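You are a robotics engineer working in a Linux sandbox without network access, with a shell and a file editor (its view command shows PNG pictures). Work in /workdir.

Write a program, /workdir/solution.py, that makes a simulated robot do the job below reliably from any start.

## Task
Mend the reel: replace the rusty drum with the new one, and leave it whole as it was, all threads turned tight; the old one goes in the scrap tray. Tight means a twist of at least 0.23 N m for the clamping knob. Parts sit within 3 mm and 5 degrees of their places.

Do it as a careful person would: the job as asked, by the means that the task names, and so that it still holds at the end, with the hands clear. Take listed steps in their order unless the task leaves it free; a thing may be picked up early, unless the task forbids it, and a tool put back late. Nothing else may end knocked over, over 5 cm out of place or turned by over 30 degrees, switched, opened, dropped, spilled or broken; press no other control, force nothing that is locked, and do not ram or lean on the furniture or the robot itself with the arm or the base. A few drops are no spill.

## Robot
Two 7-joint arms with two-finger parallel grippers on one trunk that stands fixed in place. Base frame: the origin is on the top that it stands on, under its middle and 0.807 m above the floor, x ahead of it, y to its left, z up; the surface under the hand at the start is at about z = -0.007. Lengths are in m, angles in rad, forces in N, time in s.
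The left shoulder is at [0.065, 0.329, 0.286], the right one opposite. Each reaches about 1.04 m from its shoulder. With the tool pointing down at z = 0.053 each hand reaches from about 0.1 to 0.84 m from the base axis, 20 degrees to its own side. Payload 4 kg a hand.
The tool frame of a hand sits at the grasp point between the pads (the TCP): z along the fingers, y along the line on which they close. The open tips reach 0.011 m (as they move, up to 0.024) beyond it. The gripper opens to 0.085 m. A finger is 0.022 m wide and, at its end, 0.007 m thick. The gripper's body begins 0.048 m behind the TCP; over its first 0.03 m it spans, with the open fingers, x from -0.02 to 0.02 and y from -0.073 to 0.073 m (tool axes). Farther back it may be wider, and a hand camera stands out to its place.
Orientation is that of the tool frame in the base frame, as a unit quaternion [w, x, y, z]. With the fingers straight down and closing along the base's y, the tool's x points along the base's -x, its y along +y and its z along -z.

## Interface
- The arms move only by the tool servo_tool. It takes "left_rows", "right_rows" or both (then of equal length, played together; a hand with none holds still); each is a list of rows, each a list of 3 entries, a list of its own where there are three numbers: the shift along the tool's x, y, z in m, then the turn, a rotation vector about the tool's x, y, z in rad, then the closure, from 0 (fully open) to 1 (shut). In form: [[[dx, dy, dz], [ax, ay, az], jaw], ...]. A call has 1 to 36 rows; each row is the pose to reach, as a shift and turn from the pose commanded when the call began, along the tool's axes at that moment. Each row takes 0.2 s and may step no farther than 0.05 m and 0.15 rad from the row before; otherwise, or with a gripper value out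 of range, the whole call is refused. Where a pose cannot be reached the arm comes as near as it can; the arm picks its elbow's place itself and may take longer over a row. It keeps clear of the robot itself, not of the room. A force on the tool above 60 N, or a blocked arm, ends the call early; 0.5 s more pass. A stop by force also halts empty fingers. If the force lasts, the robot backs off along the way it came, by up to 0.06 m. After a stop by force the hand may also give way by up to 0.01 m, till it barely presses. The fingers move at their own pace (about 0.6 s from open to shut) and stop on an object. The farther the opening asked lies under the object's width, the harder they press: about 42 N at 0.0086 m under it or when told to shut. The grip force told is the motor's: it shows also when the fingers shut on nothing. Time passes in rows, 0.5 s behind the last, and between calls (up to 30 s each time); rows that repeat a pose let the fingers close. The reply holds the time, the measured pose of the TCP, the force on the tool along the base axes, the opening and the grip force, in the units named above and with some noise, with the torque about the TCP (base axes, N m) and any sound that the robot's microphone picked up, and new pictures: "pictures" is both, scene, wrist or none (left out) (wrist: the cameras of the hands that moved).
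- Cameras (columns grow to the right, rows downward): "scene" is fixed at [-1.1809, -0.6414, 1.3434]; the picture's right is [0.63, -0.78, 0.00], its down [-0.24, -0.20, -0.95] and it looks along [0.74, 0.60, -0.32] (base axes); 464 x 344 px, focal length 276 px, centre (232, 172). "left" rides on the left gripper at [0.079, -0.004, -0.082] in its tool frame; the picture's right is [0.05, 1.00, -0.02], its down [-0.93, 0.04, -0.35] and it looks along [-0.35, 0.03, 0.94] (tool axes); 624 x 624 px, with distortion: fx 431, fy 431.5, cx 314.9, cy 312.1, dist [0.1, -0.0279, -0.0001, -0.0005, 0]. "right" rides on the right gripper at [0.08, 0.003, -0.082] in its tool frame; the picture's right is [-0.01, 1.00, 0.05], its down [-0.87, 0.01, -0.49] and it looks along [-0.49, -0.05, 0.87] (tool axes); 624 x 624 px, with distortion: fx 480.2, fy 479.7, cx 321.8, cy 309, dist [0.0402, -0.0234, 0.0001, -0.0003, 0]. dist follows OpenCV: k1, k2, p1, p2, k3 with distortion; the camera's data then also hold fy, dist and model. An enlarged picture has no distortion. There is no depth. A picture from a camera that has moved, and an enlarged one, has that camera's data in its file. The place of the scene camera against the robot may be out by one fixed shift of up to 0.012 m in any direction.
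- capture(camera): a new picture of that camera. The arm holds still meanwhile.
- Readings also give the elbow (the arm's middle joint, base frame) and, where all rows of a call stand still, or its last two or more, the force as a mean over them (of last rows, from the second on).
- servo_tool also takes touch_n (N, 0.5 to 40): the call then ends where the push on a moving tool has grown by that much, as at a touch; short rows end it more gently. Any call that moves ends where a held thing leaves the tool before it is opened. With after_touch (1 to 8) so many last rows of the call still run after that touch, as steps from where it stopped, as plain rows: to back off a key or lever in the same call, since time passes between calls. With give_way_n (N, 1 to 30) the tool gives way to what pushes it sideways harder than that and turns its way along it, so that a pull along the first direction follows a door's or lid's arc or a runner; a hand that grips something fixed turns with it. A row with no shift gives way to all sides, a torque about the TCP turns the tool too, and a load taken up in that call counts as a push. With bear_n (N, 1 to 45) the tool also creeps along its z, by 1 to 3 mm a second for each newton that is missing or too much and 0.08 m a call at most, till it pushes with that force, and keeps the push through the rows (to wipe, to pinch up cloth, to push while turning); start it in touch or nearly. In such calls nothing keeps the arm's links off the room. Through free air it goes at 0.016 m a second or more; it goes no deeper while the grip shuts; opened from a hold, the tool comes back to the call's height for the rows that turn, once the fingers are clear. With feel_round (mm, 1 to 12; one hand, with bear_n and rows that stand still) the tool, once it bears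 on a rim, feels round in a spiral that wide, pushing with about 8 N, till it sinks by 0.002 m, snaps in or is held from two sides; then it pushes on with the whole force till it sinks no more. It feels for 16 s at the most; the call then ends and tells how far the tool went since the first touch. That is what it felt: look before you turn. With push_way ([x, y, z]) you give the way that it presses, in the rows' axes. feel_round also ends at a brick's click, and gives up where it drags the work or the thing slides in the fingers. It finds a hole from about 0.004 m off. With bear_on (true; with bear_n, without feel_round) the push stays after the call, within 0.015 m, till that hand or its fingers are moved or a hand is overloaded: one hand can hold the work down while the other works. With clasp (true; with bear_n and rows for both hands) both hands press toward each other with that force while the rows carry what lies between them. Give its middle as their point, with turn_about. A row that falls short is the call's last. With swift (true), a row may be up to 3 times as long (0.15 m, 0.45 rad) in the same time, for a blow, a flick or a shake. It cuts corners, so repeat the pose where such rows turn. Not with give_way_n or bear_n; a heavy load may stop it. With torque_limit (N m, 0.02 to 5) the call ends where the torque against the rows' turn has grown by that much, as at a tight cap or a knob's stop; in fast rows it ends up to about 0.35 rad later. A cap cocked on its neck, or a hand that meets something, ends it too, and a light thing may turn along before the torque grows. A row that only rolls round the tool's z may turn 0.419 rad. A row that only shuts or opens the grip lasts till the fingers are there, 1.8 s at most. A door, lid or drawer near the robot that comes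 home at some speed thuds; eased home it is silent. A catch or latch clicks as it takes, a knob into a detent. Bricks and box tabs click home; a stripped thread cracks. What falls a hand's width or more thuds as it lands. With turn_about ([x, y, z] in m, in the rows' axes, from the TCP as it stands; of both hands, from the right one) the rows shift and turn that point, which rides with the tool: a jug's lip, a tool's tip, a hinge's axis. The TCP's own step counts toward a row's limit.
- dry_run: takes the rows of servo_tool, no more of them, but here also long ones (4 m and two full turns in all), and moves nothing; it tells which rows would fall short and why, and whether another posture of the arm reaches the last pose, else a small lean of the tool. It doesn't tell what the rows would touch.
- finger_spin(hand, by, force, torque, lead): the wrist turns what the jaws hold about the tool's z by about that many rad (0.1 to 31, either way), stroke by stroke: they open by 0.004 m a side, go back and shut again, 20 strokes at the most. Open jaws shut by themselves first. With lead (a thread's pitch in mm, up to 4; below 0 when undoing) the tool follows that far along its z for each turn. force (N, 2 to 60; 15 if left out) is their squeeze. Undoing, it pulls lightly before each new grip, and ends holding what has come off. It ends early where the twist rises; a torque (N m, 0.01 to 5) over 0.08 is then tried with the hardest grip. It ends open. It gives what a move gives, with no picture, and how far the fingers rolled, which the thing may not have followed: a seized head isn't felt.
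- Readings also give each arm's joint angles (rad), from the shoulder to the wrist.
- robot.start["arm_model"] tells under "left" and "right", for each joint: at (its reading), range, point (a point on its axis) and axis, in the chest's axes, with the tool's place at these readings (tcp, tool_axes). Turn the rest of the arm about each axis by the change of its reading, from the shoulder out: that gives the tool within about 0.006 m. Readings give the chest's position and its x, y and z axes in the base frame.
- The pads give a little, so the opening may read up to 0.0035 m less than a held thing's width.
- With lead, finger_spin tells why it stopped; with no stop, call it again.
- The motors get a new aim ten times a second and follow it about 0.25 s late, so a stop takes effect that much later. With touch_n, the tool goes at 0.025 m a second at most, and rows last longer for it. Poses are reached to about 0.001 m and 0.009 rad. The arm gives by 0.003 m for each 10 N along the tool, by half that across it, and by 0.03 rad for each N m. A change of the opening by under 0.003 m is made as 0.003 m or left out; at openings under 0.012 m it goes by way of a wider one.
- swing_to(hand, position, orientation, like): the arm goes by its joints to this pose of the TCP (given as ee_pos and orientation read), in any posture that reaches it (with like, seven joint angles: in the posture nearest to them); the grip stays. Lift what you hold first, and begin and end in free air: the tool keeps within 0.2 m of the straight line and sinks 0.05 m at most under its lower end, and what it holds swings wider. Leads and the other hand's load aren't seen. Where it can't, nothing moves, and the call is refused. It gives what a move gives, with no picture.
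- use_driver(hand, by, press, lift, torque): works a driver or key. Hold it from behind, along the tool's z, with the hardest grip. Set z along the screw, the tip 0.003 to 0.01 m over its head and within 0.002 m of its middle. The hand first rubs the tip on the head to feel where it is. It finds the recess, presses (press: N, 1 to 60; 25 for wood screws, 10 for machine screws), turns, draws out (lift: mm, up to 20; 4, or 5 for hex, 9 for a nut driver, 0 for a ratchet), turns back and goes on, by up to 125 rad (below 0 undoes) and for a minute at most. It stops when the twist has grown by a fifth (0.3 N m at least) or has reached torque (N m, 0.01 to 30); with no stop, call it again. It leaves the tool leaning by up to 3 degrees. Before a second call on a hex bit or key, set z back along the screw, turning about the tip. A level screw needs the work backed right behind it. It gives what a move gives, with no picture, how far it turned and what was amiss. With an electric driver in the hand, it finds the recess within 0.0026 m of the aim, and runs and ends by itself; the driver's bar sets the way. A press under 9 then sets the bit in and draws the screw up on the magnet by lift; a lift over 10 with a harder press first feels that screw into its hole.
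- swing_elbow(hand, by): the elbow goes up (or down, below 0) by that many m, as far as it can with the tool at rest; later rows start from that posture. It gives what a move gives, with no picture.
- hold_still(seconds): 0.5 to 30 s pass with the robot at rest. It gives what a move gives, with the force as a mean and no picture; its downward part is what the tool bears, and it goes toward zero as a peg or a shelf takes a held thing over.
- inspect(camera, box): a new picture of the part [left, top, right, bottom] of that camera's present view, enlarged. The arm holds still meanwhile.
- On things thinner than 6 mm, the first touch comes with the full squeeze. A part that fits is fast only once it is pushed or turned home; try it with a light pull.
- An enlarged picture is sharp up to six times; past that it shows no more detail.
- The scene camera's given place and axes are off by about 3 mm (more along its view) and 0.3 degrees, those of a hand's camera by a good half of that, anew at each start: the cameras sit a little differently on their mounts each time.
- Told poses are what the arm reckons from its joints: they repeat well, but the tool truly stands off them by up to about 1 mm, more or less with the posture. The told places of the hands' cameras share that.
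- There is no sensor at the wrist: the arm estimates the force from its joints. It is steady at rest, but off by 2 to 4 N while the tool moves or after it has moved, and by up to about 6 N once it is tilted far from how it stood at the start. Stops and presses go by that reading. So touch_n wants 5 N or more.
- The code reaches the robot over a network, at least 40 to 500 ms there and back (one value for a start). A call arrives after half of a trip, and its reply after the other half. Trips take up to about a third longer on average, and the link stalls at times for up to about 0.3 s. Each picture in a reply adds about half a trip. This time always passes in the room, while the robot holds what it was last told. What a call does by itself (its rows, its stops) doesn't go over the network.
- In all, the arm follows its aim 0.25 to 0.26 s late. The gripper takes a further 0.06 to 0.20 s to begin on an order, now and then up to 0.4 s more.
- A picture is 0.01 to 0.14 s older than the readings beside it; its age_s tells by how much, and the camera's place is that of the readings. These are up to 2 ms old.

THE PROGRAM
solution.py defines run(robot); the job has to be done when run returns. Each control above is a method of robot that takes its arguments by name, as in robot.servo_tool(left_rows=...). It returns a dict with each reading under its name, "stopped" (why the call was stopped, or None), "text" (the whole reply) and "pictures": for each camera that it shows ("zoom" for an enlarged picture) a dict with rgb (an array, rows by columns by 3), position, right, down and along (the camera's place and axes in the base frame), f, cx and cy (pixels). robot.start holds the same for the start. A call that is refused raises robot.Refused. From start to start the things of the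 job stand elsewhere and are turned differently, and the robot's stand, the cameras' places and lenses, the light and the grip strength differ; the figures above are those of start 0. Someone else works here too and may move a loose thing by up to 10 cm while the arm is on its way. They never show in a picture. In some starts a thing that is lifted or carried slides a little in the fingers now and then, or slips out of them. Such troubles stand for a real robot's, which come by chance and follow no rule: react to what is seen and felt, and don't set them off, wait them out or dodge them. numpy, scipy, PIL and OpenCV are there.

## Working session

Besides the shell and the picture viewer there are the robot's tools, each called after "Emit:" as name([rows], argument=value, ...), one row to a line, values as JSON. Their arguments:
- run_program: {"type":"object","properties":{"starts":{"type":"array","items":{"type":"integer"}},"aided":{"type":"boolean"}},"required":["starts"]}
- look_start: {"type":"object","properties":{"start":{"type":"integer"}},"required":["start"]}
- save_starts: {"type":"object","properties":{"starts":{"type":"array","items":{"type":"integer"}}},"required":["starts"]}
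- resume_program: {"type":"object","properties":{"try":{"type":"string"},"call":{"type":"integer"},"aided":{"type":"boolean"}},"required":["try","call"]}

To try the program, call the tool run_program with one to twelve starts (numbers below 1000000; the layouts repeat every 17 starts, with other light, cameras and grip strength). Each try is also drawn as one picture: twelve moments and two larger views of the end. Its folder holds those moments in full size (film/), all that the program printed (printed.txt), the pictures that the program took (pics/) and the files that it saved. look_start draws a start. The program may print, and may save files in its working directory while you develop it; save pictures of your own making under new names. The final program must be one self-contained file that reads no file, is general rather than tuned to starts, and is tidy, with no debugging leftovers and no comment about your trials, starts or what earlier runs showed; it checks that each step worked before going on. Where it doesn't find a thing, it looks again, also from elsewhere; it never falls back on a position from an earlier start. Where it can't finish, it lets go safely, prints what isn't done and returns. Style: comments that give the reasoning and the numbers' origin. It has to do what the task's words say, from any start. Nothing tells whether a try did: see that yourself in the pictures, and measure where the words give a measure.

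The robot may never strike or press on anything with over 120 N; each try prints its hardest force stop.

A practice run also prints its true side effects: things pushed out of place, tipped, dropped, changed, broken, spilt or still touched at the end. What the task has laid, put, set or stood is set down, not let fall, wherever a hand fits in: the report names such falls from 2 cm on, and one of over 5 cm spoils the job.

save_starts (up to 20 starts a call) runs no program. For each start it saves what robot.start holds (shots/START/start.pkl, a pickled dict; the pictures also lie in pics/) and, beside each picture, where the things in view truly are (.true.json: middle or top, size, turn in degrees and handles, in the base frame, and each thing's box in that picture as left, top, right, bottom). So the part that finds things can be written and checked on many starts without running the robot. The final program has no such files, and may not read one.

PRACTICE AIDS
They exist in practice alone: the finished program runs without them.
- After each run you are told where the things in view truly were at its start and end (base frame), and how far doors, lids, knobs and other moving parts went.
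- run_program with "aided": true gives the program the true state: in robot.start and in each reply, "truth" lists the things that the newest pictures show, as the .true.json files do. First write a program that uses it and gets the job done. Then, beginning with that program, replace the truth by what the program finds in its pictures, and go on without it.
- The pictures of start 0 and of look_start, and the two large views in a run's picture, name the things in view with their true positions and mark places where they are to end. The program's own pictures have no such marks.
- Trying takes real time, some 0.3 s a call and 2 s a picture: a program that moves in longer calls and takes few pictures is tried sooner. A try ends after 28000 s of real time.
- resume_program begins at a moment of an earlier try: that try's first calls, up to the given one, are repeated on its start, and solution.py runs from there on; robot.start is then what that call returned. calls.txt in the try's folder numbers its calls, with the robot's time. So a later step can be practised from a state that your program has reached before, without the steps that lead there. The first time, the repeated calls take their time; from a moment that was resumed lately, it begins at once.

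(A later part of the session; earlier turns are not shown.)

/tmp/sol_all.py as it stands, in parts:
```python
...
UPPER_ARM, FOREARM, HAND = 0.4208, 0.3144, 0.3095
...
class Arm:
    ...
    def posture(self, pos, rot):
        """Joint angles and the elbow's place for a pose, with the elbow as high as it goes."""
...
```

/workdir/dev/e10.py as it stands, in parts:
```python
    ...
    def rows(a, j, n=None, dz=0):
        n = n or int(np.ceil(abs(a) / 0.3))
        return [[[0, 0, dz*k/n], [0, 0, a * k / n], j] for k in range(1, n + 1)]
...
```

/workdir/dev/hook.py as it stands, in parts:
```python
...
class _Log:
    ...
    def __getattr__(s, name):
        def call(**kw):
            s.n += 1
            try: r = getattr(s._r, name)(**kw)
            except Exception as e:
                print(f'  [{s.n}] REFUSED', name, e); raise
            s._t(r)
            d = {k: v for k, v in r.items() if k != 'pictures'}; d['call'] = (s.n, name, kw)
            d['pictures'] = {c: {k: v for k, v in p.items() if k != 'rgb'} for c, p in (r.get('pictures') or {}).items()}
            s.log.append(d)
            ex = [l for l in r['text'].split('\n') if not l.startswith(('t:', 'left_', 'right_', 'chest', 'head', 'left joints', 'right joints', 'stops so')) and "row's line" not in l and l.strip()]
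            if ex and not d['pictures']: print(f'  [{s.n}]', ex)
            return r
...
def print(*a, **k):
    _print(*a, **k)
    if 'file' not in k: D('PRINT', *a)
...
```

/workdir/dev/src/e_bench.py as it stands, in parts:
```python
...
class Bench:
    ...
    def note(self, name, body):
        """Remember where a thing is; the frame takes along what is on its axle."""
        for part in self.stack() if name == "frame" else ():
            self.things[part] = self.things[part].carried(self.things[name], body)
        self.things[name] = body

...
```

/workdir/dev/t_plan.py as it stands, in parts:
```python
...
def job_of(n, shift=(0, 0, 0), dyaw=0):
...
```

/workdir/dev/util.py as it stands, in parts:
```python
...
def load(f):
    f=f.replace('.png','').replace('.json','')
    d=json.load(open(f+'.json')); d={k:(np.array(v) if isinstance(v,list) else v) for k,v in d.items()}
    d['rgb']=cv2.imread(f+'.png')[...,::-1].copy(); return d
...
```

```bash
cd /workdir; cut -c1-170 $(ls -d runs/* | tail -1)/dbg.txt
```

```text
[30 t=70] found new drum True 0.78
[30 t=70] survey True 31s
[40 t=126]   fit knob ok 0.76 d [ 0.1 -0.1 -0.3] dyaw -22.1 tilt 0.0 h 54.7 TRUE err [ 0.2 -0.1 -0.8] tilt 0
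[40 t=126]   fit knob ok 0.77 d [ 0.  -0.  -0.1] dyaw -0.2 tilt 0.0 h 54.6 TRUE err [ 0.2 -0.1 -0.7] tilt 0
[43 t=134]   touch [ 0.3 -0.1 11.9] [0.8 0.  0.3]
[44 t=135]   touch [ 0.4  0.1 11.9] [ 0.5 -0.2 -0.3]
[45 t=137] calibrated right [-0.9 -0.2  1.8  0.9  0.6  3.2] [ 0.8 -1.6  0.1 -0.9 -0.5 -3.6] top -6.9 scale 1.029
[47 t=148] turning 0.68 [270. 360. 450.] 2s
[50 t=158]   fit frame ok 0.74 d [0.1 0.1 0. ] dyaw -0.0 tilt 0.0 h 0.0 TRUE err [ 0.3  0.1 -1. ] tilt 0
[53 t=163] PRINT   [53] ['the left upper arm leant on something, up to 69 N', 'hardest press of base, trunk or arm so far: 68 N', 'stopped in row 4 (left hand): the arm w
[54 t=170] PRINT   [54] ['the left upper arm leant on something, up to 28 N', 'hardest press of base, trunk or arm so far: 68 N']
[55 t=173] PRINT   [55] ['the left upper arm leant on something, up to 13 N', 'hardest press of base, trunk or arm so far: 68 N']
[56 t=174]   fit frame ok 0.67 d [ 1.6 -0.8  0. ] dyaw -0.4 tilt 0.0 h 0.0 TRUE err [ 0.8  0.3 -1. ] tilt 0
[56 t=174]   fit knob ok 0.80 d [-0.1  0.  -0.3] dyaw -0.3 tilt 0.0 h 54.4 TRUE err [ 0.8  0.2 -1.1] tilt 0
[57 t=175] PRINT   [57] ['the left upper arm leant on something, up to 9 N', 'hardest press of base, trunk or arm so far: 68 N']
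[58 t=176] PRINT   [58] ['the left upper arm leant on something, up to 8 N', 'hardest press of base, trunk or arm so far: 68 N']
[59 t=177] PRINT   [59] ['the left upper arm leant on something, up to 8 N', 'hardest press of base, trunk or arm so far: 68 N']
[60 t=179] PRINT   [60] ['the left upper arm leant on something, up to 9 N', 'hardest press of base, trunk or arm so far: 68 N']
[60 t=179] hold [ 5.5 -1.1 -1. ] [ 0.7 -0.4 -0.5]
[61 t=180] PRINT   [61] ['the left upper arm leant on something, up to 8 N', 'hardest press of base, trunk or arm so far: 68 N']
[62 t=182] PRINT   [62] ['the left upper arm leant on something, up to 21 N', 'hardest press of base, trunk or arm so far: 68 N']
[63 t=183] PRINT   [63] ['the left upper arm leant on something, up to 10 N', 'hardest press of base, trunk or arm so far: 68 N']
[64 t=184] PRINT   [64] ['the left upper arm leant on something, up to 10 N', 'hardest press of base, trunk or arm so far: 68 N']
[65 t=185] PRINT   [65] ['the left upper arm leant on something, up to 10 N', 'hardest press of base, trunk or arm so far: 68 N']
[66 t=186] PRINT   [66] ['the left upper arm leant on something, up to 9 N', 'hardest press of base, trunk or arm so far: 68 N']
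[67 t=191] PRINT   [67] ['the left upper arm leant on something, up to 8 N', 'hardest press of base, trunk or arm so far: 68 N']
[67 t=191]   stroke False 2.49 0.03 w 30.8 [0.2 0.2 3. ]
[68 t=192] PRINT   [68] ['the left upper arm leant on something, up to 10 N', 'hardest press of base, trunk or arm so far: 68 N']
[69 t=195] PRINT   [69] ['the left upper arm leant on something, up to 13 N', 'hardest press of base, trunk or arm so far: 68 N']
[70 t=196] PRINT   [70] ['the left upper arm leant on something, up to 12 N', 'hardest press of base, trunk or arm so far: 68 N']
[71 t=197] PRINT   [71] ['the left upper arm leant on something, up to 10 N', 'hardest press of base, trunk or arm so far: 68 N']
[72 t=198] PRINT   [72] ['the left upper arm leant on something, up to 11 N', 'hardest press of base, trunk or arm so far: 68 N']
[73 t=199] PRINT   [73] ['the left upper arm leant on something, up to 11 N', 'hardest press of base, trunk or arm so far: 68 N']
[74 t=202] PRINT   [74] ['the left upper arm leant on something, up to 13 N', 'hardest press of base, trunk or arm so far: 68 N']
[74 t=202]   stroke False 1.39 0.06 w 30.8 [-0.1 -1.3  3.9]
[75 t=203] PRINT   [75] ['the left upper arm leant on something, up to 17 N', 'hardest press of base, trunk or arm so far: 68 N']
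[76 t=206] PRINT   [76] ['the left upper arm leant on something, up to 23 N', 'hardest press of base, trunk or arm so far: 68 N']
[77 t=207] PRINT   [77] ['the left upper arm leant on something, up to 6 N', 'hardest press of base, trunk or arm so far: 68 N']
[78 t=208] PRINT   [78] ['the left upper arm leant on something, up to 8 N', 'hardest press of base, trunk or arm so far: 68 N']
[79 t=208] PRINT   [79] ['the left upper arm leant on something, up to 8 N', 'hardest press of base, trunk or arm so far: 68 N']
[80 t=210] PRINT   [80] ['the left upper arm leant on something, up to 7 N', 'hardest press of base, trunk or arm so far: 68 N']
[81 t=212] PRINT   [81] ['the left upper arm leant on something, up to 13 N', 'hardest press of base, trunk or arm so far: 68 N']
[81 t=212]   stroke False 1.36 0.09 w 31.2 [ 1.  -1.4  4.1]
[82 t=214] PRINT   [82] ['the left upper arm leant on something, up to 17 N', 'hardest press of base, trunk or arm so far: 68 N']
[83 t=216] PRINT   [83] ['the left upper arm leant on something, up to 22 N', 'hardest press of base, trunk or arm so far: 68 N']
[84 t=217] PRINT   [84] ['the left upper arm leant on something, up to 7 N', 'hardest press of base, trunk or arm so far: 68 N']
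[85 t=218] PRINT   [85] ['the left upper arm leant on something, up to 7 N', 'hardest press of base, trunk or arm so far: 68 N']
[86 t=219] PRINT   [86] ['the left upper arm leant on something, up to 8 N', 'hardest press of base, trunk or arm so far: 68 N']
[87 t=220] PRINT   [87] ['the left upper arm leant on something, up to 7 N', 'hardest press of base, trunk or arm so far: 68 N']
[88 t=223] PRINT   [88] ['the left upper arm leant on something, up to 14 N', 'hardest press of base, trunk or arm so far: 68 N']
[88 t=223]   stroke False 1.37 -0.13 w 31.2 [ 1.5 -2.3  0.5]
[89 t=224] PRINT   [89] ['the left upper arm leant on something, up to 19 N', 'hardest press of base, trunk or arm so far: 68 N']
[90 t=227] PRINT   [90] ['the left upper arm leant on something, up to 24 N', 'hardest press of base, trunk or arm so far: 68 N']
[91 t=228] PRINT   [91] ['the left upper arm leant on something, up to 7 N', 'hardest press of base, trunk or arm so far: 68 N']
[92 t=228] PRINT   [92] ['the left upper arm leant on something, up to 9 N', 'hardest press of base, trunk or arm so far: 68 N']
[93 t=229] PRINT   [93] ['the left upper arm leant on something, up to 9 N', 'hardest press of base, trunk or arm so far: 68 N']
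[94 t=230] PRINT   [94] ['the left upper arm leant on something, up to 8 N', 'hardest press of base, trunk or arm so far: 68 N']
[95 t=234] PRINT   [95] ['the left upper arm leant on something, up to 18 N', 'hardest press of base, trunk or arm so far: 68 N']
[95 t=234]   stroke False 1.36 -0.03 w 30.8 [ 1.3 -0.4  0.5]
[96 t=236] PRINT   [96] ['the left upper arm leant on something, up to 17 N', 'hardest press of base, trunk or arm so far: 68 N']
[97 t=238] PRINT   [97] ['the left upper arm leant on something, up to 22 N', 'hardest press of base, trunk or arm so far: 68 N']
[98 t=239] PRINT   [98] ['the left upper arm leant on something, up to 8 N', 'hardest press of base, trunk or arm so far: 68 N']
[99 t=240] PRINT   [99] ['the left upper arm leant on something, up to 7 N', 'hardest press of base, trunk or arm so far: 68 N']
[100 t=241] PRINT   [100] ['the left upper arm leant on something, up to 8 N', 'hardest press of base, trunk or arm so far: 68 N']
[101 t=242] PRINT   [101] ['the left upper arm leant on something, up to 8 N', 'hardest press of base, trunk or arm so far: 68 N']
[102 t=245] PRINT   [102] ['the left upper arm leant on something, up to 15 N', 'hardest press of base, trunk or arm so far: 68 N']
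[102 t=245]   stroke False 1.40 0.07 w 31.2 [-0.4  0.6  3.4]
[103 t=247] PRINT   [103] ['the left upper arm leant on something, up to 14 N', 'hardest press of base, trunk or arm so far: 68 N']
[104 t=249] PRINT   [104] ['the left upper arm leant on something, up to 22 N', 'hardest press of base, trunk or arm so far: 68 N']
[105 t=250] PRINT   [105] ['the left upper arm leant on something, up to 9 N', 'hardest press of base, trunk or arm so far: 68 N']
[106 t=251] PRINT   [106] ['the left upper arm leant on something, up to 8 N', 'hardest press of base, trunk or arm so far: 68 N']
[107 t=252] PRINT   [107] ['the left upper arm leant on something, up to 7 N', 'hardest press of base, trunk or arm so far: 68 N']
[108 t=253] PRINT   [108] ['the left upper arm leant on something, up to 7 N', 'hardest press of base, trunk or arm so far: 68 N']
[109 t=257] PRINT   [109] ['the left upper arm leant on something, up to 14 N', 'hardest press of base, trunk or arm so far: 68 N']
[109 t=257]   stroke False 1.38 -0.06 w 30.8 [1.1 1.  0.6]
[110 t=258] PRINT   [110] ['the left upper arm leant on something, up to 13 N', 'hardest press of base, trunk or arm so far: 68 N']
[111 t=262] PRINT   [111] ['the left upper arm leant on something, up to 21 N', 'hardest press of base, trunk or arm so far: 68 N']
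[112 t=262] PRINT   [112] ['the left upper arm leant on something, up to 9 N', 'hardest press of base, trunk or arm so far: 68 N']
[113 t=264] PRINT   [113] ['the left upper arm leant on something, up to 9 N', 'hardest press of base, trunk or arm so far: 68 N']
[114 t=265] PRINT   [114] ['the left upper arm leant on something, up to 7 N', 'hardest press of base, trunk or arm so far: 68 N']
[115 t=266] PRINT   [115] ['the left upper arm leant on something, up to 6 N', 'hardest press of base, trunk or arm so far: 68 N']
[116 t=269] PRINT   [116] ['the left upper arm leant on something, up to 14 N', 'hardest press of base, trunk or arm so far: 68 N']
[116 t=269]   stroke False 1.39 0.10 w 33.2 [0.  0.5 2.3]
[117 t=270] PRINT   [117] ['the left upper arm leant on something, up to 15 N', 'hardest press of base, trunk or arm so far: 68 N']
[118 t=273] PRINT   [118] ['the left upper arm leant on something, up to 23 N', 'hardest press of base, trunk or arm so far: 68 N']
[119 t=274] PRINT   [119] ['the left upper arm leant on something, up to 8 N', 'hardest press of base, trunk or arm so far: 68 N']
[120 t=274] PRINT   [120] ['the left upper arm leant on something, up to 8 N', 'hardest press of base, trunk or arm so far: 68 N']
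[121 t=275] PRINT   [121] ['the left upper arm leant on something, up to 8 N', 'hardest press of base, trunk or arm so far: 68 N']
[122 t=277] PRINT   [122] ['the left upper arm leant on something, up to 7 N', 'hardest press of base, trunk or arm so far: 68 N']
[123 t=280] PRINT   [123] ['the left upper arm leant on something, up to 15 N', 'hardest press of base, trunk or arm so far: 68 N']
[123 t=280]   stroke False 1.39 -0.07 w 33.2 [0.9 1.  0.8]
[124 t=281] PRINT   [124] ['the left upper arm leant on something, up to 16 N', 'hardest press of base, trunk or arm so far: 68 N']
[125 t=284] PRINT   [125] ['the left upper arm leant on something, up to 23 N', 'hardest press of base, trunk or arm so far: 68 N']
[126 t=284] PRINT   [126] ['the left upper arm leant on something, up to 7 N', 'hardest press of base, trunk or arm so far: 68 N']
[127 t=285] PRINT   [127] ['the left upper arm leant on something, up to 7 N', 'hardest press of base, trunk or arm so far: 68 N']
[128 t=286] PRINT   [128] ['the left upper arm leant on something, up to 8 N', 'hardest press of base, trunk or arm so far: 68 N']
[129 t=288] PRINT   [129] ['the left upper arm leant on something, up to 7 N', 'hardest press of base, trunk or arm so far: 68 N']
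[130 t=290] PRINT   [130] ['the left upper arm leant on something, up to 15 N', 'hardest press of base, trunk or arm so far: 68 N']
[130 t=290]   stroke False 1.39 0.08 w 33.2 [-0.5 -2.4  2.8]
[131 t=292] PRINT   [131] ['the left upper arm leant on something, up to 15 N', 'hardest press of base, trunk or arm so far: 68 N']
[132 t=295] PRINT   [132] ['the left upper arm leant on something, up to 21 N', 'hardest press of base, trunk or arm so far: 68 N']
[133 t=296] PRINT   [133] ['the left upper arm leant on something, up to 7 N', 'hardest press of base, trunk or arm so far: 68 N']
[134 t=296] PRINT   [134] ['the left upper arm leant on something, up to 7 N', 'hardest press of base, trunk or arm so far: 68 N']
[135 t=297] PRINT   [135] ['the left upper arm leant on something, up to 9 N', 'hardest press of base, trunk or arm so far: 68 N']
[136 t=298] PRINT   [136] ['the left upper arm leant on something, up to 8 N', 'hardest press of base, trunk or arm so far: 68 N']
[137 t=302] PRINT   [137] ['the left upper arm leant on something, up to 18 N', 'hardest press of base, trunk or arm so far: 68 N']
[137 t=302]   stroke False 1.38 0.00 w 33.2 [ 1.1 -0.2  1.5]
[138 t=304] PRINT   [138] ['the left upper arm leant on something, up to 17 N', 'hardest press of base, trunk or arm so far: 68 N']
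[139 t=307] PRINT   [139] ['the left upper arm leant on something, up to 23 N', 'hardest press of base, trunk or arm so far: 68 N']
[140 t=307] PRINT   [140] ['the left upper arm leant on something, up to 7 N', 'hardest press of base, trunk or arm so far: 68 N']
[141 t=308] PRINT   [141] ['the left upper arm leant on something, up to 7 N', 'hardest press of base, trunk or arm so far: 68 N']
[142 t=309] PRINT   [142] ['the left upper arm leant on something, up to 8 N', 'hardest press of base, trunk or arm so far: 68 N']
[143 t=310] PRINT   [143] ['the left upper arm leant on something, up to 8 N', 'hardest press of base, trunk or arm so far: 68 N']
[144 t=313] PRINT   [144] ['the left upper arm leant on something, up to 14 N', 'hardest press of base, trunk or arm so far: 68 N']
[144 t=313]   stroke False 1.40 -0.15 w 33.2 [-1.3 -1.3  3.3]
[145 t=314] PRINT   [145] ['the left upper arm leant on something, up to 17 N', 'hardest press of base, trunk or arm so far: 68 N']
[146 t=317] PRINT   [146] ['the left upper arm leant on something, up to 21 N', 'hardest press of base, trunk or arm so far: 68 N']
[147 t=318] PRINT   [147] ['the left upper arm leant on something, up to 7 N', 'hardest press of base, trunk or arm so far: 68 N']
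[148 t=318] PRINT   [148] ['the left upper arm leant on something, up to 9 N', 'hardest press of base, trunk or arm so far: 68 N']
[149 t=319] PRINT   [149] ['the left upper arm leant on something, up to 7 N', 'hardest press of base, trunk or arm so far: 68 N']
[150 t=320] PRINT   [150] ['the left upper arm leant on something, up to 8 N', 'hardest press of base, trunk or arm so far: 68 N']
[151 t=323] PRINT   [151] ['the left upper arm leant on something, up to 12 N', 'hardest press of base, trunk or arm so far: 68 N']
[151 t=323]   stroke False 1.40 0.09 w 33.2 [-1.6 -1.9  1.4]
[152 t=324] PRINT   [152] ['the left upper arm leant on something, up to 15 N', 'hardest press of base, trunk or arm so far: 68 N']
[153 t=327] PRINT   [153] ['the left upper arm leant on something, up to 22 N', 'hardest press of base, trunk or arm so far: 68 N']
[154 t=328] PRINT   [154] ['the left upper arm leant on something, up to 7 N', 'hardest press of base, trunk or arm so far: 68 N']
[155 t=329] PRINT   [155] ['the left upper arm leant on something, up to 9 N', 'hardest press of base, trunk or arm so far: 68 N']
< truncated lines 129-306 >
...0 t=545] PRINT   [300] ['hardest press of base, trunk or arm so far: 68 N']
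[300 t=545]   touch [0.1 0.1 8.2] [-0.4  0.   0.2]
[301 t=546]   fit new drum ok 0.80 d [ 0.3 -0.1 -0.4] dyaw 0.0 tilt 0.2 h 3.3 TRUE err [ 0.7 -0.5 -0.5] tilt 0
[302 t=548] PRINT   [302] ['hardest press of base, trunk or arm so far: 68 N']
[303 t=550] PRINT   [303] ['hardest press of base, trunk or arm so far: 68 N']
[304 t=551]   fit frame ok 0.66 d [-0.3 -0.   0. ] dyaw 0.0 tilt 0.0 h 0.0 TRUE err [ 0.   0.5 -1. ] tilt 0
[304 t=551]   fit new drum ok 0.87 d [-0.2  0.6 -0.2] dyaw 0.0 tilt 0.2 h 3.2 TRUE err [ 0.2  0.1 -0.6] tilt 0
[304 t=551] put new drum frame True [185.  57.  -4.]
[304 t=551] PLAN spool frame 3.67 right 5.50 tilt 0 0s
[305 t=558] PRINT   [305] ['hardest press of base, trunk or arm so far: 68 N']
[306 t=559]   fit spool ok 0.79 d [-0.   0.1  0. ] dyaw 0.0 tilt 0.2 h -0.2 TRUE err [ 0.7 -0.6 -0.3] tilt 0
[307 t=560] PRINT   [307] ['hardest press of base, trunk or arm so far: 68 N']
[308 t=561] PRINT   [308] ['hardest press of base, trunk or arm so far: 68 N']
[309 t=562] PRINT   [309] ['hardest press of base, trunk or arm so far: 68 N']
[310 t=566] PRINT   [310] ['hardest press of base, trunk or arm so far: 68 N']
[311 t=567] PRINT   [311] ['hardest press of base, trunk or arm so far: 68 N']
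[312 t=568] PRINT   [312] ['hardest press of base, trunk or arm so far: 68 N']
[313 t=568] PRINT   [313] ['hardest press of base, trunk or arm so far: 68 N']
[314 t=570] PRINT   [314] ['hardest press of base, trunk or arm so far: 68 N']
[315 t=572] PRINT   [315] ['hardest press of base, trunk or arm so far: 68 N', 'stopped in row 8 (right hand): the held thing left the tool; the commanded pose is now the
[315 t=572] PRINT the part slipped out of the fingers; trying again
[316 t=573] PRINT   [316] ['hardest press of base, trunk or arm so far: 68 N']
[317 t=574] PRINT   [317] ['hardest press of base, trunk or arm so far: 68 N']
[318 t=575]   fit spool ok 0.79 d [-0.6  0.3 -0. ] dyaw 0.2 tilt 0.2 h -0.2 TRUE err [ 0.1 -0.2 -0.3] tilt 0
[318 t=575] PLAN spool frame 3.67 right 5.50 tilt 0 0s
[319 t=577] PRINT   [319] ['hardest press of base, trunk or arm so far: 68 N']
[320 t=578]   fit spool ok 0.78 d [-0.  -0.2  0. ] dyaw 0.0 tilt 0.2 h -0.2 TRUE err [ 0.1 -0.4 -0.3] tilt 0
[321 t=578] PRINT   [321] ['hardest press of base, trunk or arm so far: 68 N']
[322 t=579] PRINT   [322] ['hardest press of base, trunk or arm so far: 68 N']
[323 t=580] PRINT   [323] ['hardest press of base, trunk or arm so far: 68 N']
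[324 t=584] PRINT   [324] ['hardest press of base, trunk or arm so far: 68 N']
[325 t=585] PRINT   [325] ['hardest press of base, trunk or arm so far: 68 N']
[326 t=586] PRINT   [326] ['hardest press of base, trunk or arm so far: 68 N']
[327 t=587] PRINT   [327] ['hardest press of base, trunk or arm so far: 68 N']
[328 t=588] PRINT   [328] ['hardest press of base, trunk or arm so far: 68 N']
[329 t=590] PRINT   [329] ['hardest press of base, trunk or arm so far: 68 N']
[329 t=590] picked spool 0.0295
[330 t=593] PRINT   [330] ['hardest press of base, trunk or arm so far: 68 N']
[331 t=594]   fit spool ok 0.66 d [-0.5 -0.8  0. ] dyaw 0.0 tilt 0.2 h 79.8 TRUE err [ 0.1 -0.5 -0. ] tilt 0
[331 t=594]   fit frame ok 0.78 d [ 0.3 -0.5  0. ] dyaw 0.3 tilt 0.0 h 0.0 TRUE err [ 0.4 -0.  -1. ] tilt 0
[332 t=595] PRINT   [332] ['hardest press of base, trunk or arm so far: 68 N']
[333 t=596] PRINT   [333] ['hardest press of base, trunk or arm so far: 68 N']
[334 t=596] PRINT   [334] ['hardest press of base, trunk or arm so far: 68 N']
[335 t=597] PRINT   [335] ['hardest press of base, trunk or arm so far: 68 N']
[336 t=601] PRINT   [336] ['hardest press of base, trunk or arm so far: 68 N']
[337 t=602] PRINT   [337] ['hardest press of base, trunk or arm so far: 68 N']
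[337 t=602]   touch [0.1 0.4 7.9] [-0.5  0.   0.7]
[338 t=603]   fit spool ok 0.62 d [ 0.2 -0.  -0. ] dyaw 0.0 tilt 0.3 h 18.9 TRUE err [ 0.6 -0.6 -0.7] tilt 0
[339 t=605] PRINT   [339] ['hardest press of base, trunk or arm so far: 68 N']
[340 t=607] PRINT   [340] ['hardest press of base, trunk or arm so far: 68 N']
[341 t=608]   fit frame ok 0.73 d [-0.1  0.3  0. ] dyaw -0.1 tilt 0.0 h 0.0 TRUE err [ 0.2  0.2 -1. ] tilt 0
[341 t=608]   fit spool ok 0.69 d [-0.   0.1 -0.1] dyaw 0.0 tilt 0.3 h 18.8 TRUE err [ 0.4 -0.3 -0.8] tilt 0
[341 t=608] put spool frame True [185.  57.  12.]
[341 t=608] PLAN plate frame 3.49 right 0.00 tilt 0.2 0s
[342 t=610] PRINT   [342] ['hardest press of base, trunk or arm so far: 68 N']
[343 t=611]   fit plate ok 0.88 d [0.1 0.1 0. ] dyaw 0.0 tilt 0.5 h 17.6 TRUE err [ 0.3 -0.7  0.8] tilt 0
[344 t=612] PRINT   [344] ['hardest press of base, trunk or arm so far: 68 N']
[345 t=613] PRINT   [345] ['hardest press of base, trunk or arm so far: 68 N']
[346 t=613] PRINT   [346] ['hardest press of base, trunk or arm so far: 68 N']
[347 t=618] PRINT   [347] ['hardest press of base, trunk or arm so far: 68 N']
[348 t=619] PRINT   [348] ['hardest press of base, trunk or arm so far: 68 N']
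[349 t=620] PRINT   [349] ['hardest press of base, trunk or arm so far: 68 N']
[350 t=620] PRINT   [350] ['hardest press of base, trunk or arm so far: 68 N']
[351 t=622] PRINT   [351] ['hardest press of base, trunk or arm so far: 68 N']
[352 t=624] PRINT   [352] ['hardest press of base, trunk or arm so far: 68 N']
[352 t=624] picked plate 0.0491
[353 t=627] PRINT   [353] ['hardest press of base, trunk or arm so far: 68 N']
[354 t=629] PRINT   [354] ['hardest press of base, trunk or arm so far: 68 N']
[355 t=630]   fit plate ok 0.81 d [0.2 0.2 0. ] dyaw -0.0 tilt 0.3 h 109.7 TRUE err [ 0.4  0.3 -0.4] tilt 1
[355 t=630]   fit frame ok 0.87 d [ 0.2 -0.3  0. ] dyaw 0.1 tilt 0.0 h 0.0 TRUE err [ 0.5 -0.1 -1. ] tilt 0
[356 t=631] PRINT   [356] ['hardest press of base, trunk or arm so far: 68 N']
[357 t=632] PRINT   [357] ['hardest press of base, trunk or arm so far: 68 N']
[358 t=632] PRINT   [358] ['hardest press of base, trunk or arm so far: 68 N']
[359 t=633] PRINT   [359] ['hardest press of base, trunk or arm so far: 68 N']
[360 t=635] PRINT   [360] ['hardest press of base, trunk or arm so far: 68 N']
[361 t=637] PRINT   [361] ['hardest press of base, trunk or arm so far: 68 N']
[361 t=637]   touch [-0.4 -0.1  8.6] [0.7 2.  1. ]
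[362 t=638]   fit plate ok 0.61 d [ 0.4  0.4 -0.6] dyaw 0.5 tilt 0.2 h 52.4 TRUE err [ 0.9 -0.1 -0.4] tilt 0
[363 t=639] PRINT   [363] ['hardest press of base, trunk or arm so far: 68 N']
[364 t=641] PRINT   [364] ['hardest press of base, trunk or arm so far: 68 N']
[365 t=642]   fit frame ok 0.72 d [-0.2  0.2  0. ] dyaw -0.2 tilt 0.0 h 0.0 TRUE err [ 0.3  0.1 -1. ] tilt 0
[365 t=642]   fit plate ok 0.61 d [-0.4 -0.1  0.2] dyaw 0.0 tilt 0.2 h 52.5 TRUE err [ 0.3 -0.   0.7] tilt 0
[365 t=642] put plate frame True [185.  56.  47.]
[365 t=642] PLAN knob frame 3.66 right 1.57 tilt 0 0s
[366 t=644] PRINT   [366] ['hardest press of base, trunk or arm so far: 68 N']
[367 t=645]   fit knob ok 0.85 d [0.1 1.4 0. ] dyaw 0.1 tilt 0.2 h -0.2 TRUE err [ 0.3 -0.2 -0.2] tilt 0
[368 t=646] PRINT   [368] ['hardest press of base, trunk or arm so far: 68 N']
[369 t=647] PRINT   [369] ['hardest press of base, trunk or arm so far: 68 N']
[370 t=648] PRINT   [370] ['hardest press of base, trunk or arm so far: 68 N']
[371 t=652] PRINT   [371] ['hardest press of base, trunk or arm so far: 68 N']
[372 t=653] PRINT   [372] ['hardest press of base, trunk or arm so far: 68 N']
[373 t=654] PRINT   [373] ['hardest press of base, trunk or arm so far: 68 N']
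[374 t=655] PRINT   [374] ['hardest press of base, trunk or arm so far: 68 N']
[375 t=656] PRINT   [375] ['hardest press of base, trunk or arm so far: 68 N']
[376 t=659] PRINT   [376] ['hardest press of base, trunk or arm so far: 68 N']
[376 t=659] picked knob 0.0308
[377 t=662] PRINT   [377] ['hardest press of base, trunk or arm so far: 68 N']
[378 t=663]   fit knob ok 0.86 d [ 0.2 -0.4  0. ] dyaw -0.1 tilt 0.3 h 98.2 TRUE err [ 0.7 -0.1  0. ] tilt 0
[378 t=663]   fit frame ok 0.75 d [0.3 0.1 0. ] dyaw 0.2 tilt 0.0 h 0.0 TRUE err [ 0.5  0.2 -1. ] tilt 0
[379 t=664] PRINT   [379] ['hardest press of base, trunk or arm so far: 68 N']
[380 t=665] PRINT   [380] ['hardest press of base, trunk or arm so far: 68 N']
[381 t=666] PRINT   [381] ['hardest press of base, trunk or arm so far: 68 N']
[382 t=667] PRINT   [382] ['hardest press of base, trunk or arm so far: 68 N']
[383 t=668] PRINT   [383] ['hardest press of base, trunk or arm so far: 68 N']
[384 t=670] PRINT   [384] ['hardest press of base, trunk or arm so far: 68 N']
[384 t=670]   touch [ 0.1  0.4 10.1] [0.4 0.6 1.2]
[385 t=671]   fit knob ok 0.86 d [ 0.  -0.1  0.2] dyaw -0.1 tilt 0.2 h 63.2 TRUE err [ 0.6 -0.5  0.1] tilt 0
[385 t=671] PRINT the knob stopped 2 mm over its place; trying again
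[386 t=672] PRINT   [386] ['hardest press of base, trunk or arm so far: 68 N']
[387 t=673] PRINT   [387] ['hardest press of base, trunk or arm so far: 68 N']
[388 t=674]   fit knob ok 0.85 d [-0.1  0.3  0. ] dyaw 1.1 tilt 0.4 h 98.0 TRUE err [ 0.5  0.4 -0.1] tilt 0
[388 t=674]   fit frame ok 0.77 d [-0.5 -1.9  0. ] dyaw -0.0 tilt 0.0 h 0.0 TRUE err [ 0.   0.3 -1. ] tilt 0
[389 t=675] PRINT   [389] ['hardest press of base, trunk or arm so far: 68 N']
[390 t=676] PRINT   [390] ['hardest press of base, trunk or arm so far: 68 N']
[391 t=677] PRINT   [391] ['hardest press of base, trunk or arm so far: 68 N']
[392 t=678] PRINT   [392] ['hardest press of base, trunk or arm so far: 68 N']
[393 t=679] PRINT   [393] ['hardest press of base, trunk or arm so far: 68 N']
[394 t=680] PRINT   [394] ['hardest press of base, trunk or arm so far: 68 N']
[394 t=680]   touch [ 0.2  0.8 10.2] [-0.3 -1.2  1.5]
[395 t=681]   fit knob ok 0.81 d [ 0.3 -0.4  0.2] dyaw -0.8 tilt 0.3 h 63.4 TRUE err [ 0.5 -0.3  0.2] tilt 0
[395 t=681] PRINT the knob stopped 2 mm over its place; trying again
[396 t=683] PRINT   [396] ['hardest press of base, trunk or arm so far: 68 N']
[397 t=684] PRINT   [397] ['hardest press of base, trunk or arm so far: 68 N']
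[398 t=684]   fit knob ok 0.84 d [0.1 0.2 0. ] dyaw -0.1 tilt 0.2 h 99.2 TRUE err [0.2 0.2 0.1] tilt 0
[398 t=684]   fit frame ok 0.74 d [-1.5 -3.9  0. ] dyaw 0.0 tilt 0.0 h 0.0 TRUE err [ 0.5 -0.5 -1. ] tilt 0
[399 t=685] PRINT   [399] ['hardest press of base, trunk or arm so far: 68 N']
[400 t=686] PRINT   [400] ['hardest press of base, trunk or arm so far: 68 N']
[401 t=687] PRINT   [401] ['hardest press of base, trunk or arm so far: 68 N']
[402 t=688] PRINT   [402] ['hardest press of base, trunk or arm so far: 68 N']
[403 t=689] PRINT   [403] ['hardest press of base, trunk or arm so far: 68 N']
[404 t=691] PRINT   [404] ['hardest press of base, trunk or arm so far: 68 N']
[404 t=691]   touch [ 0.4  0.6 10.6] [0.  0.8 1.2]
[405 t=692]   fit knob ok 0.82 d [-0.2 -0.2 -0.3] dyaw -0.1 tilt 0.2 h 63.3 TRUE err [ 0.7 -0.1  0.1] tilt 0
[405 t=692] PRINT the knob stopped 2 mm over its place; trying again
[406 t=693] PRINT   [406] ['hardest press of base, trunk or arm so far: 68 N']
[407 t=694] PRINT   [407] ['hardest press of base, trunk or arm so far: 68 N']
[408 t=695]   fit knob ok 0.86 d [-0.1  0.3  0. ] dyaw 0.2 tilt 0.3 h 98.8 TRUE err [ 0.9  0.5 -0.3] tilt 0
[408 t=695]   fit frame ok 0.77 d [-0.5 -3.6  0. ] dyaw 0.2 tilt 0.0 h 0.0 TRUE err [ 1.1 -0.1 -1. ] tilt 0
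[409 t=696] PRINT   [409] ['hardest press of base, trunk or arm so far: 68 N']
[410 t=697] PRINT   [410] ['hardest press of base, trunk or arm so far: 68 N']
[411 t=698] PRINT   [411] ['hardest press of base, trunk or arm so far: 68 N']
[412 t=698] PRINT   [412] ['hardest press of base, trunk or arm so far: 68 N']
[413 t=700] PRINT   [413] ['hardest press of base, trunk or arm so far: 68 N']
[414 t=701] PRINT   [414] ['hardest press of base, trunk or arm so far: 68 N']
[414 t=701]   touch [ 0.6  0.4 10. ] [0.6 0.4 0.9]
[415 t=702]   fit knob ok 0.82 d [-0.1 -0.1  0.3] dyaw -0.1 tilt 0.1 h 63.3 TRUE err [0.6 0.1 0.1] tilt 0
[415 t=702] PRINT the knob stopped 2 mm over its place; trying again
[416 t=704] PRINT   [416] ['hardest press of base, trunk or arm so far: 68 N']
[417 t=704] PRINT   [417] ['hardest press of base, trunk or arm so far: 68 N']
[418 t=705]   fit knob ok 0.87 d [ 0.  -0.7 -0.7] dyaw 0.3 tilt 0.7 h 98.3 TRUE err [ 0.8 -0.4 -0.8] tilt 0
[418 t=705]   fit frame ok 0.77 d [-0.7 -3.4  0. ] dyaw -0.1 tilt 0.0 h 0.0 TRUE err [ 0.4 -0.5 -1. ] tilt 0
[419 t=706] PRINT   [419] ['hardest press of base, trunk or arm so far: 68 N']
[420 t=707] PRINT   [420] ['hardest press of base, trunk or arm so far: 68 N']
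[421 t=708] PRINT   [421] ['hardest press of base, trunk or arm so far: 68 N']
[422 t=709] PRINT   [422] ['hardest press of base, trunk or arm so far: 68 N']
[423 t=710] PRINT   [423] ['hardest press of base, trunk or arm so far: 68 N']
[424 t=712] PRINT   [424] ['hardest press of base, trunk or arm so far: 68 N']
[424 t=712]   touch [-0.2 -0.1  9.9] [ 0.1 -0.5  0.7]
[425 t=712]   fit knob ok 0.81 d [ 0.1  0.2 -0.2] dyaw 0.1 tilt 0.1 h 62.7 TRUE err [ 1.1 -0.1 -0.5] tilt 0
[426 t=714] PRINT   [426] ['hardest press of base, trunk or arm so far: 68 N']
[427 t=715] PRINT   [427] ['hardest press of base, trunk or arm so far: 68 N']
[428 t=716]   fit frame ok 0.75 d [-0.5  0.7  0. ] dyaw -0.0 tilt 0.0 h 0.0 TRUE err [ 0.9  0.2 -1. ] tilt 0
[428 t=716]   fit knob ok 0.80 d [ 0.2 -0.2  0.6] dyaw -0.4 tilt 0.1 h 63.2 TRUE err [0.8 0.4 0.1] tilt 0
[428 t=716] put knob frame True [182.  44.  58.]
[429 t=723] PRINT   [429] ['hardest press of base, trunk or arm so far: 68 N']
[430 t=728] PRINT   [430] ['hardest press of base, trunk or arm so far: 68 N']
[430 t=728] turning 0.87 [  0.  90. 180.] 1s
[431 t=734] PRINT   [431] ['hardest press of base, trunk or arm so far: 68 N']
[432 t=734]   fit frame ok 0.68 d [-1.6  0.6  0. ] dyaw -0.1 tilt 0.0 h 0.0 TRUE err [-0.7  0.8 -1. ] tilt 0
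[433 t=736] PRINT   [433] ['hardest press of base, trunk or arm so far: 68 N']
[434 t=738] PRINT   [434] ['the left upper arm leant on something, up to 35 N', 'hardest press of base, trunk or arm so far: 68 N']
[435 t=739] PRINT   [435] ['the left upper arm leant on something, up to 72 N', 'hardest press of base, trunk or arm so far: 72 N', 'stopped in row 3 (left hand): the arm
[435 t=739] PRINT Traceback (most recent call last):
  File "solution.py", line 1304, in run
    try: _run(LOG)
         ~~~~^^^^^
  File "solution.py", line 1275, in run
    job.screw()
    ~~~~~~~~~^^
  File "solution.py", line 1248, in screw
    least, heading, greatest = self.take_hold()
                               ~~~~~~~~~~~~~~^^
  File "solution.py", line 1327, in g
    r = f(self, *a, **k); after(self, before, r, _time.process_time() - t0, *a, **k); return r
  File "solution.py", line 1204, in take_hold
    raise Trouble("the fingers did not come down on the frame's base")
<run_path>.Trouble: the fingers did not come down on the frame's base

[435 t=739] PRINT calls 435 pictures 63
```

```bash
cd /workdir/dev && sed -i "s/'stops so'))/'stops so', 'hardest press'))/" hook.py && grep -v "PRINT   \[" ../runs/023_start0/dbg.txt | awk -F'[][ ]' '$2>225 && $2<302' | cut -c1-120; cat > t.py <<'E'
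from t_plan import *
log=pickle.load(open('/workdir/runs/023_start0/log.pkl','rb')); j=job_of(0); a=j.arms[0]; np.set_printoptions(precision=3)
for n in (49,52,53,431,434,435):
    r=log[n-1]; a.note(r); q,e=a.posture(a.pos,a.rot); print(n,r['call'][1],a.joints,q,'elbow',r['left_elbow'],e,'wrist',a.pos-HAND*a.rot[:,2])
a=j.arms[1]
for n in range(60,76):
    r=log[n-1]; a.note(r); rows=r['call'][2]['right_rows']; print(n,r['t'],len(rows),np.round(rows[-1][0],4),np.round(rows[-1][1],3),a.joints[6],a.pos)
E
python3 t.py
```

```text
[228 t=436] picked spool 0.0295
[230 t=440]   fit spool ok 0.66 d [-0.4 -0.6  0. ] dyaw 0.0 tilt 0.2 h 80.8 TRUE err [ 0.8 -0.6  0.1] tilt 0
[236 t=448]   touch [-0.2 -0.   7.8] [-0.8  0.6 -0.2]
[237 t=449]   fit spool ok 0.67 d [-0.1  0.   0. ] dyaw 0.0 tilt 0.2 h -0.2 TRUE err [ 0.8 -0.6 -0.3] tilt 0
[240 t=454]   fit spool ok 0.80 d [-0.1 -0.1  0. ] dyaw 0.0 tilt 0.2 h -0.2 TRUE err [ 0.7 -0.7 -0.3] tilt 0
[240 t=454] put spool bench True [324. -44.  -7.]
[240 t=454] PLAN rusty drum tray 3.40 right 5.76 tilt 0 0s
[242 t=457]   fit frame ok 0.70 d [-0.2  0.   0. ] dyaw -0.1 tilt 0.0 h 0.0 TRUE err [ 0.9  0.2 -1. ] tilt 0
[242 t=457]   fit rusty drum ok 0.87 d [-0.4 -0.1 -0.2] dyaw 0.0 tilt 0.0 h 3.3 TRUE err [ 0.5  0.1 -0.5] tilt 0
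[251 t=471] picked rusty drum 0.0532
[253 t=475]   fit rusty drum ok 0.75 d [ 0.1 -0.6  0. ] dyaw 0.0 tilt 0.2 h 104.8 TRUE err [ 1.  -0.7 -1. ] tilt 0
[253 t=475]   fit tray ok 0.00 d [ 2.   2.  -2.2] dyaw 0.0 tilt 0.0 h 0.0 TRUE err [3.  3.  0.1] tilt 0
[259 t=484]   touch [-0.1  1.1  7.5] [-0.2  0.   2.1]
[260 t=485]   fit rusty drum ok 0.83 d [-0.   0.4  0. ] dyaw 0.0 tilt 0.1 h 3.5 TRUE err [ 0.3 -0.  -0.3] tilt 0
[263 t=490]   fit rusty drum ok 0.81 d [-0.2 -0.2  0. ] dyaw 0.0 tilt 0.1 h 3.5 TRUE err [ 0.2 -0.2 -0.3] tilt 0
[263 t=490] put rusty drum tray True [254. 341.  -3.]
[263 t=490] PLAN new drum frame 3.40 right 1.05 tilt -0.35 1s
[265 t=496]   fit new drum ok 0.85 d [0.  1.3 0. ] dyaw 0.0 tilt 0.0 h 7.3 TRUE err [ 0.6 -0.5 -0.4] tilt 0
[274 t=510] picked new drum 0.0524
[276 t=515]   fit new drum ok 0.81 d [-0.3 -0.1  0. ] dyaw 0.0 tilt 0.3 h 100.9 TRUE err [ 0.1 -0.2  0. ] tilt 0
[276 t=515]   fit frame ok 0.63 d [-0.8 -0.   0. ] dyaw -0.1 tilt 0.0 h 0.0 TRUE err [ 0.   0.2 -1. ] tilt 0
[281 t=521]   touch [ 0.9  0.  46.9] [ 0.8 -0.7  1. ]
[282 t=522]   fit new drum ok 0.85 d [-0.   0.2 -0.2] dyaw 0.0 tilt 0.1 h 51.7 TRUE err [-0.1 -0.5 -0.6] tilt 0
[282 t=522] PRINT the new drum stopped 50 mm over its place; trying again
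[285 t=526]   fit new drum ok 0.80 d [-0.3  0.4  0. ] dyaw 0.0 tilt 0.0 h 100.6 TRUE err [ 0.2  1.  -0.3] tilt 0
[285 t=526]   fit frame ok 0.60 d [0.1 0.5 0. ] dyaw -0.0 tilt 0.0 h 0.0 TRUE err [ 0.1  0.7 -1. ] tilt 0
[290 t=531]   touch [ 0.5  0.4 46.7] [-0.9 -0.5  1.4]
[291 t=532]   fit new drum ok 0.84 d [ 0.5 -0.4 -0.1] dyaw 0.0 tilt 0.0 h 51.7 TRUE err [ 0.2 -0.2 -0.7] tilt 0
[291 t=532] PRINT the new drum stopped 50 mm over its place; trying again
[294 t=536]   fit new drum ok 0.83 d [-0.3  0.   0.4] dyaw -0.0 tilt 0.1 h 101.5 TRUE err [ 0.8 -0.  -0.4] tilt 0
[294 t=536]   fit frame ok 0.61 d [ 0.1 -0.1  0. ] dyaw -0.0 tilt 0.0 h 0.0 TRUE err [ 0.3  0.6 -1. ] tilt 0
[300 t=545]   touch [0.1 0.1 8.2] [-0.4  0.   0.2]
[301 t=546]   fit new drum ok 0.80 d [ 0.3 -0.1 -0.4] dyaw 0.0 tilt 0.2 h 3.3 TRUE err [ 0.7 -0.5 -0.5] tilt 0
49 swing_to [ 0.024  0.559 -0.023  2.332 -0.728  0.969  1.328] [ 0.047  0.558  0.     2.332 -0.738  0.977  1.339] elbow [0.283, 0.3301, 0.643] [0.283 0.32  0.643] wrist [0.361 0.316 0.338]
52 servo_tool [-0.037  0.895 -0.105  2.337 -0.897  0.679  1.597] [ 0.046  0.889  0.     2.34  -0.965  0.744  1.673] elbow [0.3881, 0.3481, 0.549] [0.386 0.315 0.551] wrist [0.359 0.316 0.238]
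53 servo_tool [-0.038  0.899 -0.117  2.33  -0.901  0.66   1.613] [ 0.054  0.89   0.     2.332 -0.977  0.735  1.693] elbow [0.389, 0.3481, 0.5481] [0.387 0.312 0.55 ] wrist [0.361 0.314 0.237]
431 servo_tool [-0.005  0.572 -0.192  2.325 -0.661  0.911 -1.904] [ 0.145  0.558  0.     2.328 -0.729  0.979 -1.81 ] elbow [0.287, 0.337, 0.6401] [0.281 0.298 0.643] wrist [0.359 0.286 0.338]
434 servo_tool [-0.042  0.899 -0.236  2.327 -0.768  0.607 -1.674] [ 0.14   0.873  0.     2.333 -0.938  0.749 -1.484] elbow [0.3881, 0.349, 0.5489] [0.379 0.285 0.556] wrist [0.359 0.288 0.242]
435 servo_tool [-0.042  0.897 -0.239  2.323 -0.777  0.59  -1.658] [ 0.141  0.872  0.     2.331 -0.955  0.733 -1.458] elbow [0.3869, 0.349, 0.5489] [0.379 0.285 0.556] wrist [0.36  0.287 0.242]
60 179.2 10 [-0.    -0.     0.046] [0. 0. 0.] 0.232 [0.188 0.056 0.077]
61 180.2 2 [0. 0. 0.] [0. 0. 0.] 0.232 [0.188 0.056 0.077]
62 182.1 4 [0 0 0] [0.    0.    1.571] -0.48 [0.189 0.056 0.077]
63 182.8 1 [-0.001  0.    -0.   ] [0.002 0.004 0.   ] -0.48 [0.188 0.056 0.077]
64 183.9 1 [ 0. -0. -0.] [0.002 0.006 0.004] -0.494 [0.188 0.056 0.077]
65 184.7 1 [-0. -0.  0.] [ 0.002 -0.006 -0.004] -0.478 [0.188 0.056 0.077]
66 186.1 2 [0. 0. 0.] [0. 0. 0.] -0.478 [0.188 0.056 0.077]
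67 190.9 21 [0 0 0] [ 0.     0.    -3.142] 2.014 [0.188 0.056 0.078]
68 192.1 2 [0. 0. 0.] [0. 0. 0.] 2.014 [0.188 0.056 0.077]
69 195.4 8 [0 0 0] [0.    0.    3.142] -0.483 [0.188 0.056 0.077]
70 196.2 1 [ 0.    -0.001 -0.001] [-0.006 -0.004  0.   ] -0.487 [0.188 0.057 0.078]
71 197.0 1 [-0.  0.  0.] [0.002 0.004 0.004] -0.487 [0.188 0.057 0.078]
72 197.8 1 [ 0.  0. -0.] [0.002 0.004 0.004] -0.49 [0.188 0.056 0.078]
73 199.2 2 [0. 0. 0.] [0. 0. 0.] -0.504 [0.187 0.057 0.078]
74 201.8 8 [0 0 0] [ 0.     0.    -3.142] 0.888 [0.188 0.056 0.078]
75 203.2 2 [0. 0. 0.] [0. 0. 0.] 0.874 [0.188 0.056 0.077]
```

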